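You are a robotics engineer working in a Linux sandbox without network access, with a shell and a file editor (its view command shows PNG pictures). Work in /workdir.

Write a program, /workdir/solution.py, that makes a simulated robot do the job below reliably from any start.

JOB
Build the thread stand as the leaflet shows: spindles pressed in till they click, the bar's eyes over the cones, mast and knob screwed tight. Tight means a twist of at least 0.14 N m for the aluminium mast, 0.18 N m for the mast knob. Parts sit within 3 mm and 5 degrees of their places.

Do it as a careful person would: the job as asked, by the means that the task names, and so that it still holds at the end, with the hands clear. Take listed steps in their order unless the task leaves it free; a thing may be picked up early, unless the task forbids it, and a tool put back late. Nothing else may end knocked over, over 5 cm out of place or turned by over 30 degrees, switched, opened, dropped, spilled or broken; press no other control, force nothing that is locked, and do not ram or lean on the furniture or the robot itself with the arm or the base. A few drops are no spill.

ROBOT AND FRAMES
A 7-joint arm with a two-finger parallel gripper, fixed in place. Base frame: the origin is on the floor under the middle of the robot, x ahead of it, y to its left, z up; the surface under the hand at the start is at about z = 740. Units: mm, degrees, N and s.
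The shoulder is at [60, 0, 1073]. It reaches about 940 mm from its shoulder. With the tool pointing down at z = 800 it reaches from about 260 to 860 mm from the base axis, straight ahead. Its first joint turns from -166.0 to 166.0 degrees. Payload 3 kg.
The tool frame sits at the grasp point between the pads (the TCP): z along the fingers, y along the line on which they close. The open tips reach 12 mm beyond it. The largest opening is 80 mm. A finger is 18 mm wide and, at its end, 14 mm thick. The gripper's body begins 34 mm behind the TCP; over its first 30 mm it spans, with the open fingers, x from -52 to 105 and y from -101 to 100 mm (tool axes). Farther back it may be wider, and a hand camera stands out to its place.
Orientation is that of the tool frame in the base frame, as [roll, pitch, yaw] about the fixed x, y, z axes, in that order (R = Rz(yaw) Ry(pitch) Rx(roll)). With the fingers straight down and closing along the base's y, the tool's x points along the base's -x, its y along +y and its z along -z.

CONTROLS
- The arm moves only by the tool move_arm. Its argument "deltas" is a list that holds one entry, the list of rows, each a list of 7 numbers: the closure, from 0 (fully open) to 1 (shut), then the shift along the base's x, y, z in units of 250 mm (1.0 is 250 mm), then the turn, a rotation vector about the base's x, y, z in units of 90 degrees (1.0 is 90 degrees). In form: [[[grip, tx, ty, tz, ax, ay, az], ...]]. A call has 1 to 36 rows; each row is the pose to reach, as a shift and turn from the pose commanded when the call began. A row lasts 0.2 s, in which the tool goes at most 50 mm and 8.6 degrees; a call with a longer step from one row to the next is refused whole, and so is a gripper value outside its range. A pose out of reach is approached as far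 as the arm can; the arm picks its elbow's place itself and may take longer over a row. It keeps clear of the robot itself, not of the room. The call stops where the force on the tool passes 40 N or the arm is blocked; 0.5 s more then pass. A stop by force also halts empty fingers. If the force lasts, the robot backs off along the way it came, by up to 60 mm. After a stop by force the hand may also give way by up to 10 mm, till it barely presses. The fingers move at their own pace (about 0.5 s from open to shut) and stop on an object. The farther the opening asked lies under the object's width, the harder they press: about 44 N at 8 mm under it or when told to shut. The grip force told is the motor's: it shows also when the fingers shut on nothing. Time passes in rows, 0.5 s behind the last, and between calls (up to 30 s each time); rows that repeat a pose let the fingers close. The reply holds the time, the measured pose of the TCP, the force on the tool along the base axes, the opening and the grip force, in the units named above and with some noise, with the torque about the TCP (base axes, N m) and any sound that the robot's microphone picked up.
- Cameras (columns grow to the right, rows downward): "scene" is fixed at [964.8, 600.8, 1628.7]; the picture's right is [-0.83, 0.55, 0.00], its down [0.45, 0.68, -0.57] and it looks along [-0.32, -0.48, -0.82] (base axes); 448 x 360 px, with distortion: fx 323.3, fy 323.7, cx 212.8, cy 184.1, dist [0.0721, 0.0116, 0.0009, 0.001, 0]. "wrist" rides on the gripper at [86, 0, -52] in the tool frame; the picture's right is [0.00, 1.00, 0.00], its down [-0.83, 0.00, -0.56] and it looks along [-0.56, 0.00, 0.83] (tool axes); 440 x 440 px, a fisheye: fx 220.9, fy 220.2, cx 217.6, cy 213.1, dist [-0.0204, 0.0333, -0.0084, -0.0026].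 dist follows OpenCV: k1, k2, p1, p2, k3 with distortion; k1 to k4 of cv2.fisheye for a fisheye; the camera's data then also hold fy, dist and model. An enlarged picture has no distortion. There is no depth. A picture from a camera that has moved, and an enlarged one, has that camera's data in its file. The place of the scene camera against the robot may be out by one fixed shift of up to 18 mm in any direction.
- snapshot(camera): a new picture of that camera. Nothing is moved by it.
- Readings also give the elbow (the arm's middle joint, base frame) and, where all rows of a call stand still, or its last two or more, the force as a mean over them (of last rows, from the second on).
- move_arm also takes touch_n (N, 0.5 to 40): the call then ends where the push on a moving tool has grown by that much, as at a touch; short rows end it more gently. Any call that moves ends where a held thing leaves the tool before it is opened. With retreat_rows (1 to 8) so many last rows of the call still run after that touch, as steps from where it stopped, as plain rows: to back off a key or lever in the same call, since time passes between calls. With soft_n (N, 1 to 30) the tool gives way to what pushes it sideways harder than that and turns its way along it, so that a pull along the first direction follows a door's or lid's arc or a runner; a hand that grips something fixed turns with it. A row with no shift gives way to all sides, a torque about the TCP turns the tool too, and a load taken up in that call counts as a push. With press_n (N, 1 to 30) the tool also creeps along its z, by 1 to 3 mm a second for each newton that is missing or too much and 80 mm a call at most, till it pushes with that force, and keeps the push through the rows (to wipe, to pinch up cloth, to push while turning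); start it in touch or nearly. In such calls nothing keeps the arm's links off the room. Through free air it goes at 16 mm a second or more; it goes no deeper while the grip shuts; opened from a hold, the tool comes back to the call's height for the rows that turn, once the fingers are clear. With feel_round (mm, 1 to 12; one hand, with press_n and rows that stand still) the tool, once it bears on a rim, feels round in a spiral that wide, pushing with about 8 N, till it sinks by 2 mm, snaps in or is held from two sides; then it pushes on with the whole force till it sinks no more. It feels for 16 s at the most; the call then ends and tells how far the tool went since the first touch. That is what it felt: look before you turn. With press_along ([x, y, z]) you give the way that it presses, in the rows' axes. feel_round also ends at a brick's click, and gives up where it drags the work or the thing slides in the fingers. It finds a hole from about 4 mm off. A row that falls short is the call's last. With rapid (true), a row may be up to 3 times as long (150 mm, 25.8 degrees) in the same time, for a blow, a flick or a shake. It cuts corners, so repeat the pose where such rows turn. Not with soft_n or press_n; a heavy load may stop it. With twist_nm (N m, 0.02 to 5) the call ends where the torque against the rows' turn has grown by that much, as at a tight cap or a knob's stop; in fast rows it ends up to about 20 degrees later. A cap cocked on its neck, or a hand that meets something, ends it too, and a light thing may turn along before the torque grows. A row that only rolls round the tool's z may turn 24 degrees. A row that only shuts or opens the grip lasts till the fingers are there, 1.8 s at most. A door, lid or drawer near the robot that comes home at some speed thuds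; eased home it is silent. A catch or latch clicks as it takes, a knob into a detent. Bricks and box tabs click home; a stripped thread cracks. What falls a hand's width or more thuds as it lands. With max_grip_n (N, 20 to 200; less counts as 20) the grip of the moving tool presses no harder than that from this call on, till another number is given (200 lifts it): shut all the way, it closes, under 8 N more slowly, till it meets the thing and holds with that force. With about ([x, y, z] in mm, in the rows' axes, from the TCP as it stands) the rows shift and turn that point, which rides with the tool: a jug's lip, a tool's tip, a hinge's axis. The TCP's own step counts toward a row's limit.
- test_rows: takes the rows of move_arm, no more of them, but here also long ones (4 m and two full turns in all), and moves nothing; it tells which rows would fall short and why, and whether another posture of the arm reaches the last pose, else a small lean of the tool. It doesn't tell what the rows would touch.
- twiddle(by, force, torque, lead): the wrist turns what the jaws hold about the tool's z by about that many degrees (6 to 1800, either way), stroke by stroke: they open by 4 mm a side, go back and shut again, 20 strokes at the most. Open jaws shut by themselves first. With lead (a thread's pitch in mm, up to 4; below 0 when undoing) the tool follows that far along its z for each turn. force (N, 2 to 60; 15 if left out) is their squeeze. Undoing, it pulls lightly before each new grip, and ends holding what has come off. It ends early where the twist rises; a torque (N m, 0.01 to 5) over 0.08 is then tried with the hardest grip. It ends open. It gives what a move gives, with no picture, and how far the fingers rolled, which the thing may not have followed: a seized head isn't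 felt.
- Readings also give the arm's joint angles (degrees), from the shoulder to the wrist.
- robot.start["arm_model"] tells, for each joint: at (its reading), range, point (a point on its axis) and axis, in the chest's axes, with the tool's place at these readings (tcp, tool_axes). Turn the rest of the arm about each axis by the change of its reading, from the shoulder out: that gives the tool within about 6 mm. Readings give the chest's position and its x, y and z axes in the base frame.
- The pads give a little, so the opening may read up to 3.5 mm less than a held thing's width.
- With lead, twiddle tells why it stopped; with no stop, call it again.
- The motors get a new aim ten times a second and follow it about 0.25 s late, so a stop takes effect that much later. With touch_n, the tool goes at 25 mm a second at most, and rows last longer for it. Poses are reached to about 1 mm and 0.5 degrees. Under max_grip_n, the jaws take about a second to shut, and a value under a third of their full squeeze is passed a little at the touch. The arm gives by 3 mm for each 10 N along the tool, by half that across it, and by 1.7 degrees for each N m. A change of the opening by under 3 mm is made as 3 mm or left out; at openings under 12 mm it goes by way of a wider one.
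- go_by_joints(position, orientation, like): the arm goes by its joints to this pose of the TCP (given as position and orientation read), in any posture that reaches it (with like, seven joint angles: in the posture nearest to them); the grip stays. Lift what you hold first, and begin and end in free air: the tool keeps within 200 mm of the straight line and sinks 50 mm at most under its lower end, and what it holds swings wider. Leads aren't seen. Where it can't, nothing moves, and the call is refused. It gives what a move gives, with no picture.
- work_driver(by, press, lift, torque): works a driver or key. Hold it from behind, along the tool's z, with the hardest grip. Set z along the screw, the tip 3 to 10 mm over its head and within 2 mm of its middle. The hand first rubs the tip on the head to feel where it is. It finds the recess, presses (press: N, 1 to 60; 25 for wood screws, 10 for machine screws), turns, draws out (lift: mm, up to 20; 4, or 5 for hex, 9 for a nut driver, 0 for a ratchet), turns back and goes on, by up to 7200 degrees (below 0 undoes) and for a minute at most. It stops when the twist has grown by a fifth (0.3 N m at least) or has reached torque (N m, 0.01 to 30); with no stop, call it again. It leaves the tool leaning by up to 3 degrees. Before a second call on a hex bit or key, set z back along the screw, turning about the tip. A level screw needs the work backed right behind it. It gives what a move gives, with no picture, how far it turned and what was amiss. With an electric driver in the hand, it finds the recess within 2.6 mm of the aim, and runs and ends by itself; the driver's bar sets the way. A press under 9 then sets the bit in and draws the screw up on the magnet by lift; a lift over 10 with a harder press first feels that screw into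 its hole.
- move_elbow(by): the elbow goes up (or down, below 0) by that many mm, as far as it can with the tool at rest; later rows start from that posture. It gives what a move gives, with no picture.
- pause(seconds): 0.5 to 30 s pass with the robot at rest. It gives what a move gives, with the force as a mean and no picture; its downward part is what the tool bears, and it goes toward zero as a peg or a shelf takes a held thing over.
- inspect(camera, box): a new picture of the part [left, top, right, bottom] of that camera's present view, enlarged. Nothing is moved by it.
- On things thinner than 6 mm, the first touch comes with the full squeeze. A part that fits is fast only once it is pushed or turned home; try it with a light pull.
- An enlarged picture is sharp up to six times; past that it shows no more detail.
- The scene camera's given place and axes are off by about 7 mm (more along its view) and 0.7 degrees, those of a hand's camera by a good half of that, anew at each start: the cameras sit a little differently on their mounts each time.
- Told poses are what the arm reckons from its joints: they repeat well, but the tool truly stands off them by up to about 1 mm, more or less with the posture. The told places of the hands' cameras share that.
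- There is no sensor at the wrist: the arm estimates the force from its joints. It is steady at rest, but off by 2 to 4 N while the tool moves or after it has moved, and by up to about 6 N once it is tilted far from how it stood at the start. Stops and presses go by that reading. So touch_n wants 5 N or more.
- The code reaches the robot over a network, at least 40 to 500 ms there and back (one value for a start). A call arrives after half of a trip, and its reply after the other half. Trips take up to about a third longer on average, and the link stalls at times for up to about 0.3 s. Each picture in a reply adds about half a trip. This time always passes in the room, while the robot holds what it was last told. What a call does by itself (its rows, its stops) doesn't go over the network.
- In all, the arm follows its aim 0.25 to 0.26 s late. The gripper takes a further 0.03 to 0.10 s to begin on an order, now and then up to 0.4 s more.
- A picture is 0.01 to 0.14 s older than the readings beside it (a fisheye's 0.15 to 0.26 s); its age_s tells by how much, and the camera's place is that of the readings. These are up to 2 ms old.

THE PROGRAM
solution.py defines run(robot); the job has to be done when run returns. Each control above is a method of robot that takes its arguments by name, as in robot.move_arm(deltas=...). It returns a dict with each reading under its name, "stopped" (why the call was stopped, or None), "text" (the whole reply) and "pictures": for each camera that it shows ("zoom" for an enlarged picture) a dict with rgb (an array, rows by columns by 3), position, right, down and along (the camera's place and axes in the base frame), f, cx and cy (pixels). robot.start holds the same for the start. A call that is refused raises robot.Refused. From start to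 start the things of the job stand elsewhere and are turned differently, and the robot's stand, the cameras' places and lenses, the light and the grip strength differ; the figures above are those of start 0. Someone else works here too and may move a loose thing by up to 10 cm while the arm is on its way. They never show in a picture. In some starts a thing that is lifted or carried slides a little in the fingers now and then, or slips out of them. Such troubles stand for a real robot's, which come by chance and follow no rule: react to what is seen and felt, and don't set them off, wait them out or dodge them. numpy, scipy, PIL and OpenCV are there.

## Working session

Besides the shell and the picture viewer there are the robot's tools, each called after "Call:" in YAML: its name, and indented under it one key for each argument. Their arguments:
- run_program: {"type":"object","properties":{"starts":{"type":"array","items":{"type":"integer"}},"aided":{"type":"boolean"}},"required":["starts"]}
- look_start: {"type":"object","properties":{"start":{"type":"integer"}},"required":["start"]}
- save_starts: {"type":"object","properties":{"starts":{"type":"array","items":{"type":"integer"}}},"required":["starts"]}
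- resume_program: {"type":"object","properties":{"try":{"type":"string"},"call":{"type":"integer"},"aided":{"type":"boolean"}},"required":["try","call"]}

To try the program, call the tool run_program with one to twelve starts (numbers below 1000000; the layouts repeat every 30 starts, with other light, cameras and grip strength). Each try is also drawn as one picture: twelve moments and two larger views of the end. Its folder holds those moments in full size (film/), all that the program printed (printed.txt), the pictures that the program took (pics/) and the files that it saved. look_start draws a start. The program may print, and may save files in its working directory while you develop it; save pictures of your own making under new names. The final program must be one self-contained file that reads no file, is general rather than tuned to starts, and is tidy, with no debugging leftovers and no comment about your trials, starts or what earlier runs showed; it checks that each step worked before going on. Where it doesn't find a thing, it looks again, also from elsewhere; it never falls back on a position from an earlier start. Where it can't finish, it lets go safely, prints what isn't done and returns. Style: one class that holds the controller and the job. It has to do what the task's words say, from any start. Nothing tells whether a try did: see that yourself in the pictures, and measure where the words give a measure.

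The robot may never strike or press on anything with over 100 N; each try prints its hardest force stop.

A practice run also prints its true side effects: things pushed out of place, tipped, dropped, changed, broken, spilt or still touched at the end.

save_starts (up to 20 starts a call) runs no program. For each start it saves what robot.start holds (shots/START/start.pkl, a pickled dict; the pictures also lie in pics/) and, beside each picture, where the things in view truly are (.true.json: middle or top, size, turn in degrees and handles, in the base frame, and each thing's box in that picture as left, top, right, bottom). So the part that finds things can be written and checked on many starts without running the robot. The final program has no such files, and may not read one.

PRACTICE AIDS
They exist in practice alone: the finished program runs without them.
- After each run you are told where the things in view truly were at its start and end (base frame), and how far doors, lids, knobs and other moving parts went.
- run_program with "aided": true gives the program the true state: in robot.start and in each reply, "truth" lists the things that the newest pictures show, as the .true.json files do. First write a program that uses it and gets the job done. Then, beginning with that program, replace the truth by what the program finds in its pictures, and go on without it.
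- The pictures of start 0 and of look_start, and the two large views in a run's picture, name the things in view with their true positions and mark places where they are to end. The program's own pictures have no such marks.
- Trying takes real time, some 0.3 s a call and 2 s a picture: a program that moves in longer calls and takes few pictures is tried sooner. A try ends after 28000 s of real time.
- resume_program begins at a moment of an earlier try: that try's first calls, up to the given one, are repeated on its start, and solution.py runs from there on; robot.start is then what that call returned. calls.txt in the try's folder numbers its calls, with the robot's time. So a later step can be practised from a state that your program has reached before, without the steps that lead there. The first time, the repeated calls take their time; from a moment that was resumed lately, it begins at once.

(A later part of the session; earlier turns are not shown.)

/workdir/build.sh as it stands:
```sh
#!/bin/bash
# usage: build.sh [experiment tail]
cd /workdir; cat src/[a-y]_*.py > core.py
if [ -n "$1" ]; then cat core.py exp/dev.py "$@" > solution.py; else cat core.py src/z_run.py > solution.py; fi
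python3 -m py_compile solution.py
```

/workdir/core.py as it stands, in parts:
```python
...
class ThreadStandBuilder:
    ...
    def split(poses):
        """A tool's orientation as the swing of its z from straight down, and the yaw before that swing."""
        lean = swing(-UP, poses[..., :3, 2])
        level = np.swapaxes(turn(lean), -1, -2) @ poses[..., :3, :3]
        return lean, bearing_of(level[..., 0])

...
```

Call:
run_program:
  starts: [0,1]
  aided: true

```text
start 0: the program ran to its end; ended at 173 s after 75 calls; force stops 0; side effects: none; picture: runs/061_start0/film.png
truly, at the start (base frame, mm): oblong iron foot middle [787.0, 142.0, 757.0], turned 111.0 degrees; cone holder middle [571.0, -214.0, 756.0], turned -118.0 degrees; red thread cone middle [582.0, -11.0, 792.0], turned 85.0 degrees; cone holder middle [760.0, -62.0, 764.0], turned 90.0 degrees; blue thread cone middle [764.0, -191.0, 800.0], turned 62.0 degrees; thread guide bar middle [766.0, 387.0, 760.0], turned 92.0 degrees; wooden spindle middle [678.0, 339.0, 800.0], turned 92.0 degrees; wooden spindle middle [676.0, 399.0, 800.0], turned 92.0 degrees; aluminium mast middle [673.0, 470.0, 844.0], turned 92.0 degrees; mast knob middle [603.0, 406.0, 748.0], turned 163.0 degrees; thread stand leaflet middle [424.0, 90.0, 873.0], turned 92.0 degrees
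truly, at the end (base frame, mm): oblong iron foot middle [787.0, 142.0, 757.0], turned 111.0 degrees; cone holder middle [571.0, -214.0, 756.0], turned -118.0 degrees; red thread cone middle [582.0, -11.0, 792.0], turned 85.0 degrees; cone holder middle [760.0, -62.0, 764.0], turned 90.0 degrees; blue thread cone middle [764.0, -191.0, 800.0], turned 62.0 degrees; thread guide bar middle [766.0, 387.0, 760.0], turned 92.0 degrees; wooden spindle middle [650.0, 100.0, 793.0], turned 171.0 degrees; wooden spindle middle [676.0, 398.0, 800.0], turned 92.0 degrees; aluminium mast middle [673.0, 470.0, 844.0], turned 92.0 degrees; mast knob middle [603.0, 406.0, 748.0], turned 163.0 degrees; thread stand leaflet middle [424.0, 90.0, 873.0], turned 92.0 degrees; cone board middle [715.0, -110.0, 744.0], turned 90.0 degrees
RESULT by feel first spindle | RESULT touched down, held None | Not done: first spindle, second spindle, mast, first holder, second ho

start 1: the program ran to its end; ended at 147 s after 68 calls; force stops 0; side effects: none; picture: runs/061_start1/film.png
truly, at the start (base frame, mm): oblong iron foot middle [600.0, 522.0, 757.0], turned -22.0 degrees; cone holder middle [784.0, 178.0, 762.0], turned -57.0 degrees; red thread cone middle [631.0, 105.0, 762.0], turned 110.0 degrees; cone holder middle [702.0, 312.0, 764.0], turned 166.0 degrees; blue thread cone middle [584.0, 241.0, 792.0], turned -93.0 degrees; thread guide bar middle [429.0, 646.0, 760.0], turned 130.0 degrees; wooden spindle middle [388.0, 554.0, 800.0], turned 130.0 degrees; wooden spindle middle [350.0, 600.0, 800.0], turned 130.0 degrees; aluminium mast middle [304.0, 656.0, 844.0], turned 130.0 degrees; mast knob middle [285.0, 528.0, 748.0], turned -150.0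 degrees; thread stand leaflet middle [310.0, 283.0, 873.0], turned 137.0 degrees; mast board middle [378.0, 637.0, 754.0], turned 130.0 degrees
truly, at the end (base frame, mm): oblong iron foot middle [600.0, 522.0, 757.0], turned -22.0 degrees; cone holder middle [784.0, 178.0, 762.0], turned -57.0 degrees; red thread cone middle [631.0, 105.0, 762.0], turned 110.0 degrees; cone holder middle [702.0, 312.0, 764.0], turned 166.0 degrees; blue thread cone middle [584.0, 241.0, 792.0], turned -93.0 degrees; thread guide bar middle [429.0, 646.0, 760.0], turned 130.0 degrees; wooden spindle middle [546.0, 544.0, 810.0], turned 115.0 degrees; wooden spindle middle [350.0, 600.0, 800.0], turned 130.0 degrees; aluminium mast middle [304.0, 656.0, 844.0], turned 130.0 degrees; mast knob middle [285.0, 528.0, 748.0], turned -150.0 degrees; thread stand leaflet middle [310.0, 283.0, 873.0], turned 137.0 degrees; mast board middle [378.0, 637.0, 754.0], turned 130.0 degrees
RESULT by feel first spindle | there is no place for the first spindle. | RESULT touched down, held None | Not done: first spindle, second spindle, mast, first holder, second ho
```

```bash
cd /workdir; ./build.sh; cp solution.py tmp/solution_062.py; python3 -m pyflakes solution.py 2>&1 | head; grep -n -i -E 'truth|pickle|open\(|debug|trial|start [0-9]|run [0-9]|todo|/workdir' solution.py; grep -c '^class ' solution.py; grep -n 'print(' solution.py; wc -l solution.py; tail -32 solution.py
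```

```text
python3.13: No module named pyflakes
913:            trials = self.nudged(name, poses[:, None], steps, frame)
914:            scores = self.score(name, trials.reshape(-1, 4, 4), views, blur * size, covers=covers).reshape(len(poses), tries)
915:            poses = trials[np.arange(len(poses)), scores.argmax(axis=1)]
1579:        name, looks, trials = self.held, [[view] for view in self.look_at_load()], self.likely_swings()
1580:        in_hand, score = self.held_pose(name, looks, trials[0])
1585:        for swings in trials:
2
1980:                print(f'Setback: {setback}.')
2003:        print('Not done: ' + ', '.join(left) + '.' if left else 'The thread stand is built.')
2007 solution.py
            try:
                step(*arguments)
                return True
            except (Setback, self.robot.Refused) as setback:
                print(f'Setback: {setback}.')
                self.recover()
        return False

    def finish(self):
        """Leaves nothing in the hand, sees that the bar has stayed straight, and takes the hand clear."""
        if not self.attempt(self.put_aside, tries=2) and self.held:
            self.touch_down()
        if 'bar' in self.built and not self.sits('bar'):
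            self.built.remove('bar')
        self.overview(bearing_of(self.centre('foot')))

    def run(self):
        if self.attempt(self.prepare):
            for name in SEATS:
                self.attempt(self.make_ready, name, tries=2)
            for name in SEATS:
                if not self.attempt(self.mount, name):
                    break
                self.built.append(name)
                self.move_built()
            self.attempt(self.finish, tries=2)
        left = [name for name in SEATS if name not in self.built]
        print('Not done: ' + ', '.join(left) + '.' if left else 'The thread stand is built.')


def run(robot):
    ThreadStandBuilder(robot).run()
```

Call:
run_program:
  starts: [135,136,137,139,140,142,143,145,147,148]

```text
start 135: the program ran to its end; ended at 921 s after 299 calls; force stops 0; side effects: none; picture: runs/062_start135/film.png
truly, at the start (base frame, mm): oblong iron foot middle [491.0, 533.0, 757.0], turned 134.0 degrees; cone holder middle [605.0, 393.0, 764.0], turned 45.0 degrees; red thread cone middle [750.0, 187.0, 773.0], turned 49.0 degrees; cone holder middle [510.0, 299.0, 756.0], turned 133.0 degrees; blue thread cone middle [592.0, 230.0, 792.0], turned -141.0 degrees; thread guide bar middle [373.0, 715.0, 760.0], turned 118.0 degrees; wooden spindle middle [314.0, 633.0, 800.0], turned 118.0 degrees; wooden spindle middle [287.0, 687.0, 800.0], turned 118.0 degrees; aluminium mast middle [253.0, 750.0, 844.0], turned 118.0 degrees; mast knob middle [136.0, 683.0, 748.0], turned -173.0 degrees; thread stand leaflet middle [282.0, 312.0, 873.0], turned 134.0 degrees
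truly, at the end (base frame, mm): oblong iron foot middle [491.0, 532.0, 757.0], turned 134.0 degrees; cone holder middle [531.0, 490.0, 786.0], turned 1.0 degrees; red thread cone middle [532.0, 490.0, 825.0], turned -59.0 degrees; cone holder middle [451.0, 574.0, 786.0], turned 96.0 degrees; blue thread cone middle [451.0, 575.0, 825.0], turned -107.0 degrees; thread guide bar middle [491.0, 533.0, 941.0], turned 133.0 degrees; wooden spindle middle [531.0, 491.0, 809.0], turned 100.0 degrees; wooden spindle middle [451.0, 574.0, 809.0], turned 106.0 degrees; aluminium mast middle [491.0, 532.0, 858.0], turned 94.0 degrees; mast knob middle [491.0, 532.0, 953.0], turned 146.0 degrees; thread stand leaflet middle [282.0, 312.0, 873.0], turned 134.0 degrees; cone board middle [649.0, 369.0, 744.0], turned 137.0 degrees
The thread stand is built.

start 136: the program ran to its end; ended at 1696 s after 613 calls; force stops 0; side effects: none; picture: runs/062_start136/film.png
truly, at the start (base frame, mm): oblong iron foot middle [526.0, 582.0, 757.0], turned 63.0 degrees; cone holder middle [751.0, 353.0, 764.0], turned 125.0 degrees; red thread cone middle [748.0, 234.0, 800.0], turned -57.0 degrees; cone holder middle [696.0, 429.0, 762.0], turned -52.0 degrees; blue thread cone middle [642.0, 290.0, 800.0], turned -35.0 degrees; thread guide bar middle [398.0, 752.0, 760.0], turned 136.0 degrees; wooden spindle middle [367.0, 656.0, 800.0], turned 136.0 degrees; wooden spindle middle [324.0, 698.0, 800.0], turned 136.0 degrees; aluminium mast middle [273.0, 748.0, 844.0], turned 136.0 degrees; mast knob middle [273.0, 650.0, 748.0], turned -54.0 degrees; thread stand leaflet middle [378.0, 311.0, 873.0], turned 132.0 degrees; cone board middle [726.0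, 311.0, 744.0], turned 125.0 degrees
truly, at the end (base frame, mm): oblong iron foot middle [526.0, 582.0, 757.0], turned 63.0 degrees; cone holder middle [499.0, 531.0, 786.0], turned -70.0 degrees; red thread cone middle [499.0, 531.0, 825.0], turned -26.0 degrees; cone holder middle [552.0, 634.0, 786.0], turned -89.0 degrees; blue thread cone middle [553.0, 634.0, 825.0], turned -146.0 degrees; thread guide bar middle [526.0, 583.0, 941.0], turned -117.0 degrees; wooden spindle middle [500.0, 531.0, 809.0], turned 110.0 degrees; aluminium mast middle [526.0, 582.0, 858.0], turned 113.0 degrees; mast knob middle [526.0, 582.0, 953.0], turned -70.0 degrees; thread stand leaflet middle [377.0, 310.0, 873.0], turned 132.0 degrees
Setback: stopped on the way: stopped in row 5: the held thing left the tool; the commanded pose is now the measured one.
Setback: the red cone has slipped out.
Setback: stopped on the way: stopped in row 4: the held thing left the tool; the commanded pose is now the measured one.
Setback: stopped on the way: stopped in row 4: the held thing left the tool; the commanded pose is now the measured one.
Setback: the red cone cannot be gripped.
Setback: the blue cone has slipped out.
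Setback: the bar has slipped out.
Setback: the bar is not in the fingers.
Setback: the bar has slipped out.
The thread stand is built.

start 137: the program ran to its end; ended at 1142 s after 411 calls; force stops 0; side effects: none; picture: runs/062_start137/film.png
truly, at the start (base frame, mm): oblong iron foot middle [636.0, 145.0, 757.0], turned 96.0 degrees; cone holder middle [719.0, -57.0, 764.0], turned 100.0 degrees; red thread cone middle [833.0, 8.0, 792.0], turned 55.0 degrees; cone holder middle [592.0, -57.0, 756.0], turned 26.0 degrees; blue thread cone middle [580.0, -165.0, 792.0], turned 27.0 degrees; thread guide bar middle [771.0, 375.0, 760.0], turned 80.0 degrees; wooden spindle middle [675.0, 346.0, 800.0], turned 80.0 degrees; wooden spindle middle [685.0, 405.0, 800.0], turned 80.0 degrees; aluminium mast middle [697.0, 476.0, 844.0], turned 80.0 degrees; mast knob middle [580.0, 361.0, 748.0], turned 18.0 degrees; orange t-shirt middle [605.0, -344.0, 746.0], its own corners (two of the hem, then the upper outer ends) [[377.0, -266.0, 742.0], [379.0, -271.0, 756.0], [706.0, -348.0, 749.0], [717.0, -366.0, 748.0]], the middle of its top edge [809.0, -428.0, 749.0], 47% lying open; cone board middle [715.0, -110.0, 744.0], turned 90.0 degrees
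truly, at the end (base frame, mm): oblong iron foot middle [636.0, 145.0, 757.0], turned 96.0 degrees; cone holder middle [629.0, 202.0, 786.0], turned -159.0 degrees; red thread cone middle [643.0, 87.0, 825.0], turned -14.0 degrees; cone holder middle [643.0, 87.0, 786.0], turned 21.0 degrees; blue thread cone middle [629.0, 202.0, 825.0], turned 154.0 degrees; thread guide bar middle [636.0, 145.0, 941.0], turned 97.0 degrees; aluminium mast middle [636.0, 145.0, 858.0], turned 58.0 degrees; mast knob middle [636.0, 145.0, 953.0], turned 105.0 degrees; thread stand leaflet middle [431.0, 215.0, 873.0], turned 93.0 degrees; cone board middle [715.0, -110.0, 744.0], turned 90.0 degrees
Setback: stopped on the way: stopped in row 9: the held thing left the tool; the commanded pose is now the measured one.
Setback: stopped on the way: stopped in row 8: the held thing left the tool; the commanded pose is now the measured one.
Setback: stopped on the way: stopped in row 4: the held thing left the tool; the commanded pose is now the measured one.
Setback: the knob has slipped out.
The thread stand is built.

start 139: the program ran to its end; ended at 938 s after 335 calls; force stops 0; side effects: none; picture: runs/062_start139/film.png
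truly, at the start (base frame, mm): oblong iron foot middle [520.0, 453.0, 757.0], turned 177.0 degrees; cone holder middle [810.0, 222.0, 764.0], turned -78.0 degrees; red thread cone middle [637.0, 107.0, 762.0], turned -35.0 degrees; cone holder middle [675.0, 359.0, 763.0], turned 157.0 degrees; blue thread cone middle [518.0, 370.0, 763.0], turned 105.0 degrees; thread guide bar middle [369.0, 646.0, 760.0], turned 129.0 degrees; wooden spindle middle [327.0, 555.0, 800.0], turned 129.0 degrees; wooden spindle middle [290.0, 601.0, 800.0], turned 129.0 degrees; aluminium mast middle [245.0, 657.0, 844.0], turned 129.0 degrees; mast knob middle [345.0, 603.0, 756.0], turned -89.0 degrees; thread stand leaflet middle [348.0, 254.0, 873.0], turned 134.0 degrees; orange t-shirt middle [813.0, 44.0, 746.0], its own corners (two of the hem, then the upper outer ends) [[596.0, -63.0, 742.0], [601.0, -64.0, 756.0], [887.0, 112.0, 749.0], [907.0, 107.0, 748.0]], the middle of its top edge [1016.0, 128.0, 749.0], 47% lying open; cone board middle [722.0, 248.0, 744.0], turned 141.0 degrees
truly, at the end (base frame, mm): oblong iron foot middle [519.0, 455.0, 757.0], turned 175.0 degrees; cone holder middle [577.0, 449.0, 786.0], turned -103.0 degrees; red thread cone middle [577.0, 449.0, 825.0], turned -155.0 degrees; cone holder middle [462.0, 459.0, 786.0], turned -138.0 degrees; blue thread cone middle [462.0, 459.0, 825.0], turned 149.0 degrees; thread guide bar middle [519.0, 455.0, 941.0], turned 174.0 degrees; wooden spindle middle [577.0, 450.0, 809.0], turned 110.0 degrees; wooden spindle middle [461.0, 459.0, 809.0], turned 112.0 degrees; aluminium mast middle [519.0, 455.0, 858.0], turned 95.0 degrees; mast knob middle [519.0, 455.0, 953.0], turned -118.0 degrees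; thread stand leaflet middle [348.0, 254.0, 873.0], turned 134.0 degrees; mast board middle [319.0, 637.0, 754.0], turned 129.0 degrees
Setback: the blue cone has slipped out.
The thread stand is built.

start 140: the program ran to its end; ended at 918 s after 327 calls; force stops 0; side effects: none; picture: runs/062_start140/film.png
truly, at the start (base frame, mm): oblong iron foot middle [629.0, -59.0, 757.0], turned -59.0 degrees; cone holder middle [692.0, -387.0, 764.0], turned 107.0 degrees; red thread cone middle [572.0, -311.0, 800.0], turned -45.0 degrees; cone holder middle [681.0, -287.0, 764.0], turned 154.0 degrees; blue thread cone middle [507.0, -227.0, 782.0], turned -149.0 degrees; thread guide bar middle [702.0, 149.0, 760.0], turned 79.0 degrees; wooden spindle middle [605.0, 122.0, 800.0], turned 79.0 degrees; wooden spindle middle [617.0, 181.0, 800.0], turned 79.0 degrees; aluminium mast middle [630.0, 252.0, 844.0], turned 79.0 degrees; mast knob middle [617.0, 302.0, 753.0], turned -156.0 degrees; thread stand leaflet middle [394.0, -38.0, 873.0], turned 87.0 degrees
truly, at the end (base frame, mm): oblong iron foot middle [630.0, -58.0, 757.0], turned -57.0 degrees; cone holder middle [661.0, -106.0, 786.0], turned 83.0 degrees; red thread cone middle [599.0, -10.0, 825.0], turned 27.0 degrees; cone holder middle [599.0, -10.0, 786.0], turned 172.0 degrees; blue thread cone middle [662.0, -105.0, 825.0], turned 83.0 degrees; thread guide bar middle [630.0, -57.0, 941.0], turned 122.0 degrees; aluminium mast middle [630.0, -58.0, 858.0], turned 53.0 degrees; mast knob middle [630.0, -58.0, 953.0], turned 96.0 degrees; thread stand leaflet middle [394.0, -38.0, 873.0], turned 87.0 degrees; mast board middle [663.0, 182.0, 754.0],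 turned 79.0 degrees; cone board middle [652.0, -300.0, 744.0], turned 88.0 degrees
The thread stand is built.

start 142: the program ran to its end; ended at 957 s after 311 calls; force stops 0; side effects: none; picture: runs/062_start142/film.png
truly, at the start (base frame, mm): oblong iron foot middle [534.0, 441.0, 757.0], turned -133.0 degrees; cone holder middle [760.0, 305.0, 764.0], turned -13.0 degrees; red thread cone middle [804.0, 230.0, 800.0], turned -47.0 degrees; cone holder middle [710.0, 111.0, 756.0], turned -11.0 degrees; blue thread cone middle [667.0, 223.0, 800.0], turned 113.0 degrees; thread guide bar middle [393.0, 685.0, 760.0], turned 134.0 degrees; wooden spindle middle [360.0, 590.0, 800.0], turned 134.0 degrees; wooden spindle middle [318.0, 633.0, 800.0], turned 134.0 degrees; aluminium mast middle [268.0, 685.0, 844.0], turned 134.0 degrees; mast knob middle [202.0, 629.0, 748.0], turned 17.0 degrees; orange t-shirt middle [813.0, 44.0, 746.0], its own corners (two of the hem, then the upper outer ends) [[596.0, -63.0, 742.0], [601.0, -64.0, 756.0], [887.0, 112.0, 749.0], [907.0, 107.0, 748.0]], the middle of its top edge [1016.0, 128.0, 749.0], 47% lying open
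truly, at the end (base frame, mm): oblong iron foot middle [535.0, 439.0, 757.0], turned -135.0 degrees; cone holder middle [494.0, 398.0, 786.0], turned 87.0 degrees; red thread cone middle [576.0, 480.0, 825.0], turned -68.0 degrees; cone holder middle [576.0, 480.0, 786.0], turned 69.0 degrees; blue thread cone middle [494.0, 399.0, 825.0], turned -123.0 degrees; thread guide bar middle [535.0, 439.0, 941.0], turned 43.0 degrees; wooden spindle middle [494.0, 398.0, 809.0], turned 115.0 degrees; aluminium mast middle [535.0, 439.0, 858.0], turned 100.0 degrees; mast knob middle [535.0, 439.0, 953.0], turned -21.0 degrees; thread stand leaflet middle [336.0, 293.0, 873.0], turned 131.0 degrees
The thread stand is built.

start 143: the program ran to its end; ended at 971 s after 343 calls; force stops 0; side effects: none; picture: runs/062_start143/film.png
truly, at the start (base frame, mm): oblong iron foot middle [522.0, 575.0, 757.0], turned 84.0 degrees; cone holder middle [734.0, 315.0, 761.0], turned -145.0 degrees; red thread cone middle [680.0, 159.0, 766.0], turned -161.0 degrees; cone holder middle [625.0, 434.0, 764.0], turned 135.0 degrees; blue thread cone middle [530.0, 373.0, 800.0], turned -46.0 degrees; thread guide bar middle [307.0, 763.0, 760.0], turned 153.0 degrees; wooden spindle middle [307.0, 662.0, 800.0], turned 153.0 degrees; wooden spindle middle [253.0, 689.0, 800.0], turned 153.0 degrees; aluminium mast middle [189.0, 722.0, 844.0], turned 153.0 degrees; mast knob middle [242.0, 750.0, 756.0], turned -28.0 degrees; thread stand leaflet middle [370.0, 261.0, 873.0], turned 130.0 degrees
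truly, at the end (base frame, mm): oblong iron foot middle [522.0, 575.0, 757.0], turned 84.0 degrees; cone holder middle [527.0, 633.0, 786.0], turned -47.0 degrees; red thread cone middle [515.0, 518.0, 825.0], turned 3.0 degrees; cone holder middle [515.0, 518.0, 786.0], turned -47.0 degrees; blue thread cone middle [527.0, 633.0, 825.0], turned -7.0 degrees; thread guide bar middle [521.0, 575.0, 941.0], turned 84.0 degrees; wooden spindle middle [516.0, 517.0, 809.0], turned 129.0 degrees; wooden spindle middle [527.0, 633.0, 809.0], turned 132.0 degrees; aluminium mast middle [522.0, 575.0, 858.0], turned 124.0 degrees; mast knob middle [522.0, 575.0, 953.0], turned -55.0 degrees; thread stand leaflet middle [370.0, 261.0, 873.0], turned 130.0 degrees; cone board middle [627.0, 368.0, 744.0], turned 135.0 degrees
The thread stand is built.

start 145: the program ran to its end; ended at 1251 s after 397 calls; force stops 0; side effects: none; picture: runs/062_start145/film.png
truly, at the start (base frame, mm): oblong iron foot middle [449.0, 602.0, 757.0], turned -49.0 degrees; cone holder middle [554.0, 373.0, 764.0], turned 128.0 degrees; red thread cone middle [408.0, 426.0, 762.0], turned -115.0 degrees; cone holder middle [546.0, 274.0, 756.0], turned 138.0 degrees; blue thread cone middle [572.0, 483.0, 800.0], turned 69.0 degrees; thread guide bar middle [313.0, 762.0, 760.0], turned 132.0 degrees; wooden spindle middle [277.0, 668.0, 800.0], turned 132.0 degrees; wooden spindle middle [236.0, 712.0, 800.0], turned 132.0 degrees; aluminium mast middle [188.0, 766.0, 844.0], turned 132.0 degrees; mast knob middle [100.0, 718.0, 748.0], turned -27.0 degrees; thread stand leaflet middle [216.0, 421.0, 873.0], turned 138.0 degrees
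truly, at the end (base frame, mm): oblong iron foot middle [449.0, 602.0, 757.0], turned -49.0 degrees; cone holder middle [486.0, 558.0, 786.0], turned 148.0 degrees; red thread cone middle [412.0, 648.0, 825.0], turned 103.0 degrees; cone holder middle [412.0, 647.0, 786.0], turned -107.0 degrees; blue thread cone middle [486.0, 557.0, 825.0], turned 96.0 degrees; thread guide bar middle [449.0, 603.0, 941.0], turned 131.0 degrees; wooden spindle middle [411.0, 646.0, 809.0], turned 120.0 degrees; wooden spindle middle [487.0, 558.0, 809.0], turned 111.0 degrees; aluminium mast middle [449.0, 602.0, 858.0], turned 113.0 degrees; mast knob middle [449.0, 602.0, 953.0], turned -69.0 degrees; thread stand leaflet middle [216.0, 421.0, 873.0], turned 138.0 degrees; cone board middle [619.0, 392.0, 744.0], turned 135.0 degrees
Setback: the blue cone has slipped out.
The thread stand is built.

start 147: the program ran to its end; ended at 873 s after 323 calls; force stops 0; side effects: none; picture: runs/062_start147/film.png
truly, at the start (base frame, mm): oblong iron foot middle [577.0, 400.0, 757.0], turned -56.0 degrees; cone holder middle [684.0, 139.0, 756.0], turned 159.0 degrees; red thread cone middle [805.0, 221.0, 800.0], turned -145.0 degrees; cone holder middle [758.0, 317.0, 764.0], turned 135.0 degrees; blue thread cone middle [694.0, 253.0, 800.0], turned 135.0 degrees; thread guide bar middle [420.0, 618.0, 760.0], turned 133.0 degrees; wooden spindle middle [385.0, 523.0, 800.0], turned 133.0 degrees; wooden spindle middle [344.0, 567.0, 800.0], turned 133.0 degrees; aluminium mast middle [294.0, 619.0, 844.0], turned 133.0 degrees; mast knob middle [429.0, 479.0, 748.0], turned -107.0 degrees; thread stand leaflet middle [412.0, 190.0, 873.0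], turned 133.0 degrees
truly, at the end (base frame, mm): oblong iron foot middle [577.0, 400.0, 757.0], turned -56.0 degrees; cone holder middle [546.0, 449.0, 786.0], turned 168.0 degrees; red thread cone middle [546.0, 449.0, 825.0], turned -57.0 degrees; cone holder middle [610.0, 352.0, 786.0], turned 19.0 degrees; blue thread cone middle [610.0, 352.0, 825.0], turned 59.0 degrees; thread guide bar middle [578.0, 400.0, 941.0], turned 123.0 degrees; wooden spindle middle [545.0, 448.0, 809.0], turned 124.0 degrees; wooden spindle middle [610.0, 352.0, 809.0], turned 109.0 degrees; aluminium mast middle [577.0, 400.0, 858.0], turned 104.0 degrees; mast knob middle [577.0, 400.0, 953.0], turned -119.0 degrees; thread stand leaflet middle [412.0, 190.0, 873.0], turned 133.0 degrees
The thread stand is built.

start 148: the program ran to its end; ended at 969 s after 301 calls; force stops 0; side effects: none; picture: runs/062_start148/film.png
truly, at the start (base frame, mm): oblong iron foot middle [561.0, 431.0, 757.0], turned 85.0 degrees; cone holder middle [817.0, 266.0, 764.0], turned -54.0 degrees; red thread cone middle [624.0, 190.0, 792.0], turned 36.0 degrees; cone holder middle [737.0, 216.0, 764.0], turned 66.0 degrees; blue thread cone middle [659.0, 288.0, 800.0], turned 135.0 degrees; thread guide bar middle [418.0, 626.0, 760.0], turned 128.0 degrees; wooden spindle middle [374.0, 535.0, 800.0], turned 128.0 degrees; wooden spindle middle [337.0, 582.0, 800.0], turned 128.0 degrees; aluminium mast middle [293.0, 639.0, 844.0], turned 128.0 degrees; mast knob middle [311.0, 755.0, 748.0], turned 123.0 degrees; thread stand leaflet middle [344.0, 302.0, 873.0], turned 130.0 degrees
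truly, at the end (base frame, mm): oblong iron foot middle [561.0, 430.0, 757.0], turned 85.0 degrees; cone holder middle [566.0, 488.0, 786.0], turned -80.0 degrees; red thread cone middle [556.0, 372.0, 825.0], turned -105.0 degrees; cone holder middle [556.0, 372.0, 786.0], turned -70.0 degrees; blue thread cone middle [566.0, 487.0, 825.0], turned -110.0 degrees; thread guide bar middle [561.0, 430.0, 941.0], turned 84.0 degrees; wooden spindle middle [556.0, 373.0, 809.0], turned 104.0 degrees; wooden spindle middle [566.0, 488.0, 809.0], turned 115.0 degrees; aluminium mast middle [561.0, 430.0, 858.0], turned 99.0 degrees; mast knob middle [561.0, 430.0, 953.0], turned 88.0 degrees; thread stand leaflet middle [344.0, 302.0, 873.0], turned 130.0 degrees; cone board middle [725.0, 286.0, 744.0], turned 135.0 degrees; mast board middle [367.0, 618.0, 754.0], turned 128.0 degrees
The thread stand is built.
```

```bash
cd /workdir
cat > tmp/chk062.py <<'EOF'
import numpy as np
# foot(x,y,yaw), red, blue, holders, spindles, mast, bar(x,y,yaw), knob  (true end values from the reply)
T={135:((491,532,134),(532,490),(451,575),[(531,490),(451,574)],[(531,491),(451,574)],(491,532),(491,533,133),(491,532)),
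136:((526,582,63),(499,531),(553,634),[(499,531),(552,634)],[(500,531)],(526,582),(526,583,-117),(526,582)),
137:((636,145,96),(643,87),(629,202),[(629,202),(643,87)],[],(636,145),(636,145,97),(636,145)),
139:((519,455,175),(577,449),(462,459),[(577,449),(462,459)],[(577,450),(461,459)],(519,455),(519,455,174),(519,455)),
140:((630,-58,-57),(599,-10),(662,-105),[(661,-106),(599,-10)],[],(630,-58),(630,-57,122),(630,-58)),
142:((535,439,-135),(576,480),(494,399),[(494,398),(576,480)],[(494,398)],(535,439),(535,439,43),(535,439)),
143:((522,575,84),(515,518),(527,633),[(527,633),(515,518)],[(516,517),(527,633)],(522,575),(521,575,84),(522,575)),
145:((449,602,-49),(412,648),(486,557),[(486,558),(412,647)],[(411,646),(487,558)],(449,602),(449,603,131),(449,602)),
147:((577,400,-56),(546,449),(610,352),[(546,449),(610,352)],[(545,448),(610,352)],(577,400),(578,400,123),(577,400)),
148:((561,430,85),(556,372),(566,487),[(566,488),(556,372)],[(556,373),(566,488)],(561,430),(561,430,84),(561,430))}
for s,(f,r,b,h,sp,m,bar,k) in T.items():
    c=np.array(f[:2],float); u=58*np.array([np.cos(np.radians(f[2])),np.sin(np.radians(f[2]))]); d=lambda a,p:np.linalg.norm(np.array(a[:2])-p)
    e=[d(r,c-u),d(b,c+u)]+[min(d(p,c-u),d(p,c+u)) for p in h+sp]+[d(m,c),d(bar,c),d(k,c)]
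    print(s,'worst offset %.1f mm'%max(e),'bar askew',(bar[2]-f[2]+90)%180-90)
EOF
python3 tmp/chk062.py
python3 - <<'EOF'
from PIL import Image, ImageDraw
S=[135,136,137,139,140,142,143,145,147,148]
out=Image.new('RGB',(5*400,2*330))
for i,s in enumerate(S):
    import glob
    fs=sorted(glob.glob(f'/workdir/runs/062_start{s}/film/*'))
    if i==0: print([f.split('/')[-1] for f in fs])
    im=Image.open(f'/workdir/runs/062_start{s}/film.png').convert('RGB').crop((995,400,1245,600)).resize((400,320),Image.LANCZOS)
    ImageDraw.Draw(im).text((6,300),str(s),fill=(255,255,0))
    out.paste(im,((i%5)*400,(i//5)*330))
out.save('/workdir/tmp/ends062.png')
EOF
```

```text
135 worst offset 1.3 mm bar askew -1
136 worst offset 1.0 mm bar askew 0
137 worst offset 1.2 mm bar askew 1
139 worst offset 1.3 mm bar askew -1
140 worst offset 1.7 mm bar askew -1
142 worst offset 1.0 mm bar askew -2
143 worst offset 1.2 mm bar askew 0
145 worst offset 2.5 mm bar askew 0
147 worst offset 1.7 mm bar askew -1
148 worst offset 0.8 mm bar askew -1
['00_0s.png', '01_27s.png', '02_71s.png', '03_98s.png', '04_124s.png', '05_155s.png', '06_205s.png', '07_359s.png', '08_447s.png', '09_559s.png', '10_735s.png', '11_921s.png']
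```

View /workdir/tmp/ends062.png

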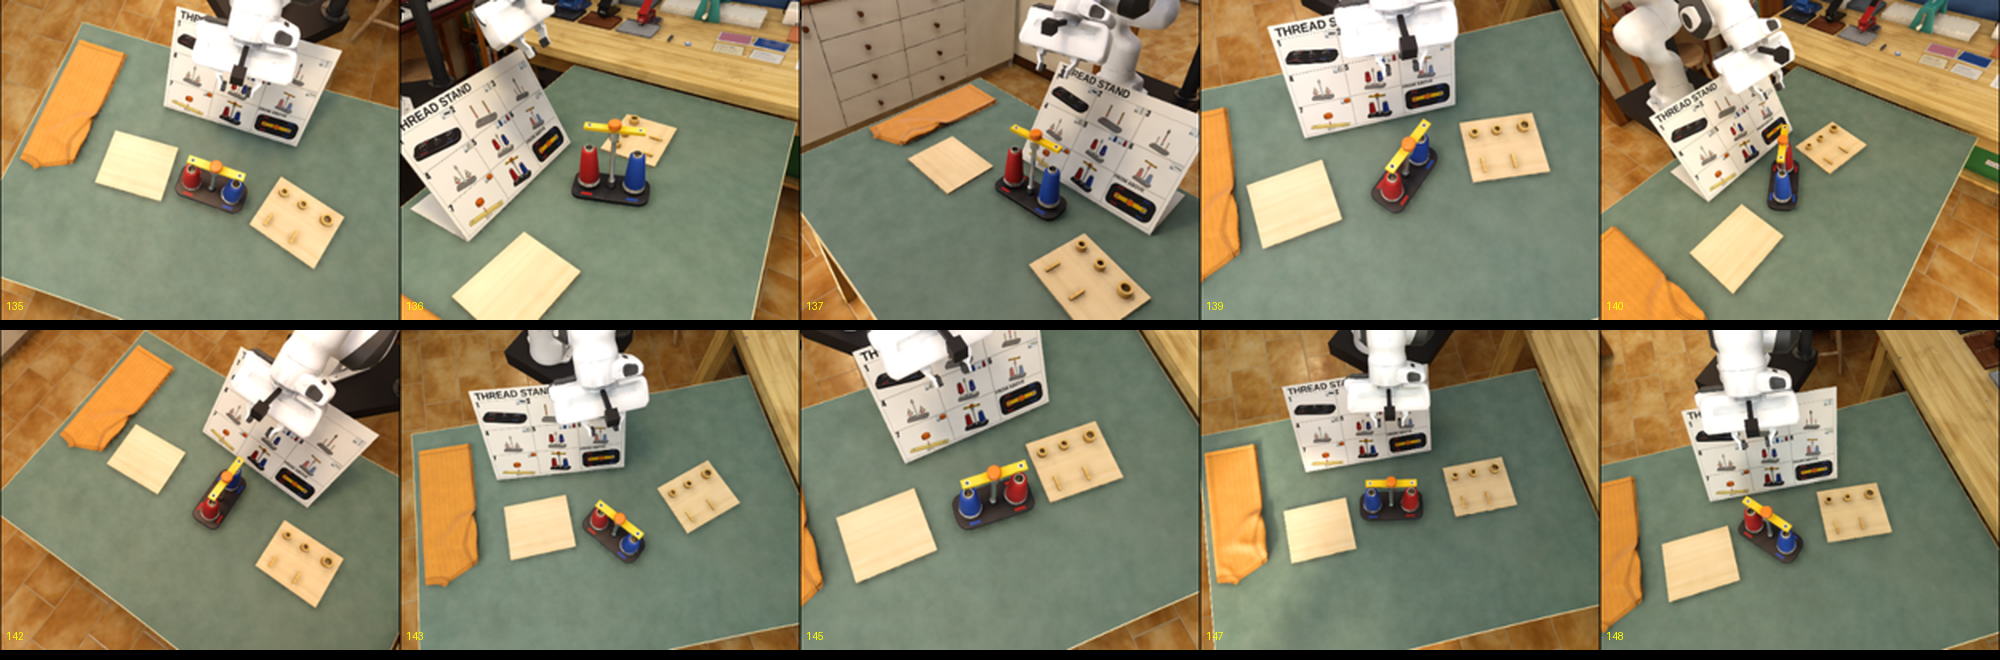

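View /workdir/runs/062_start136/film.png

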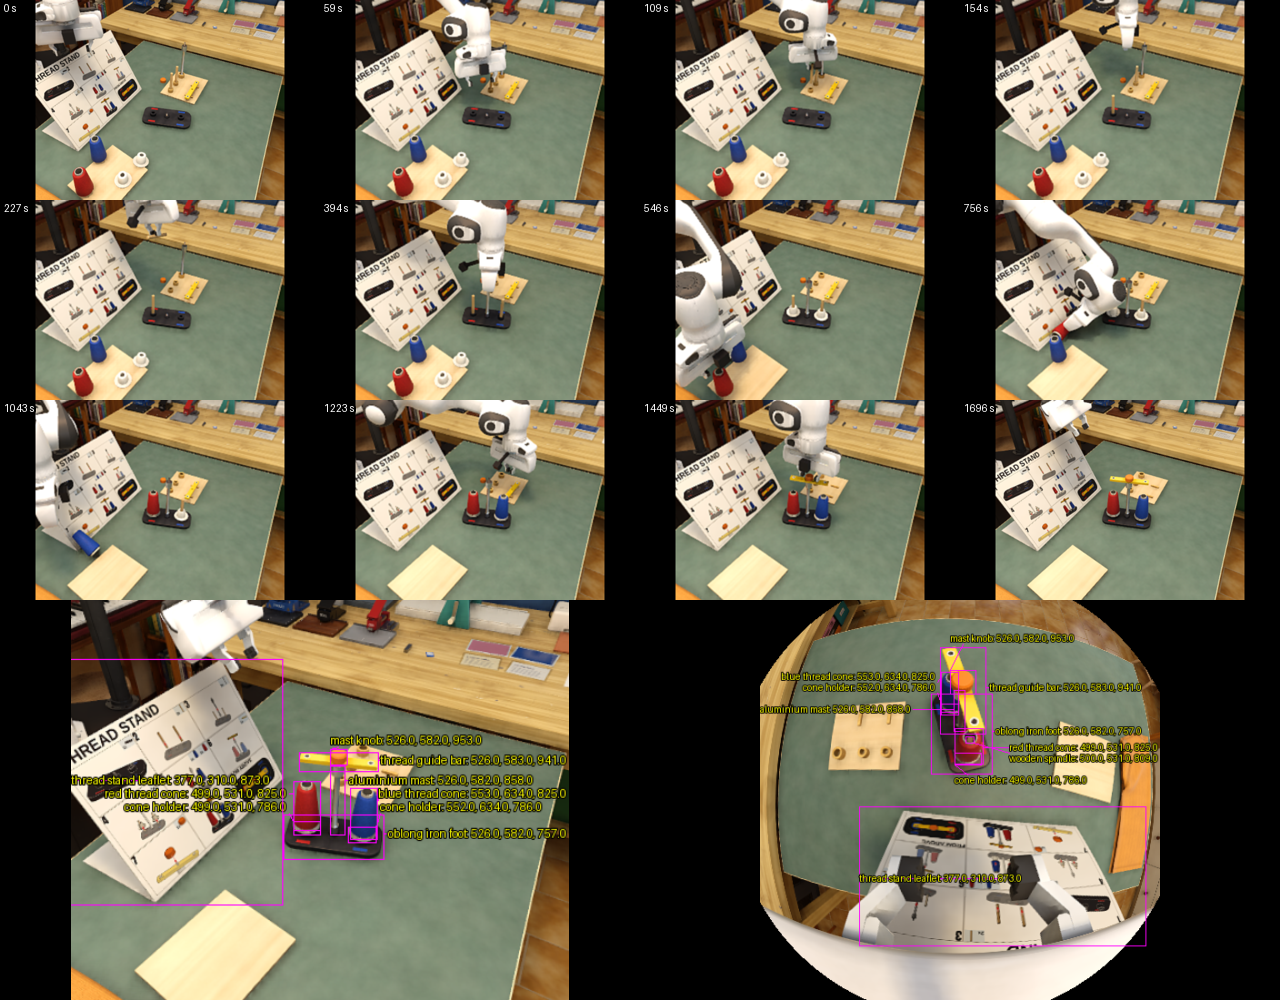

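```bash
cd /workdir; cmp solution.py runs/062_start148/solution.py && cmp solution.py tmp/solution_062.py && echo "solution.py is the file of the last ten tries"; cat runs/062_start*/printed.txt | sed -E 's/row [0-9]+/row N/; s/(red|blue) cone|bar|knob/PART/' | sort | uniq -c
```

```text
solution.py is the file of the last ten tries
      6 Setback: stopped on the way: stopped in row N: the held thing left the tool; the commanded pose is now the measured one.
      1 Setback: the PART cannot be gripped.
      7 Setback: the PART has slipped out.
      1 Setback: the PART is not in the fingers.
     10 The thread stand is built.
```

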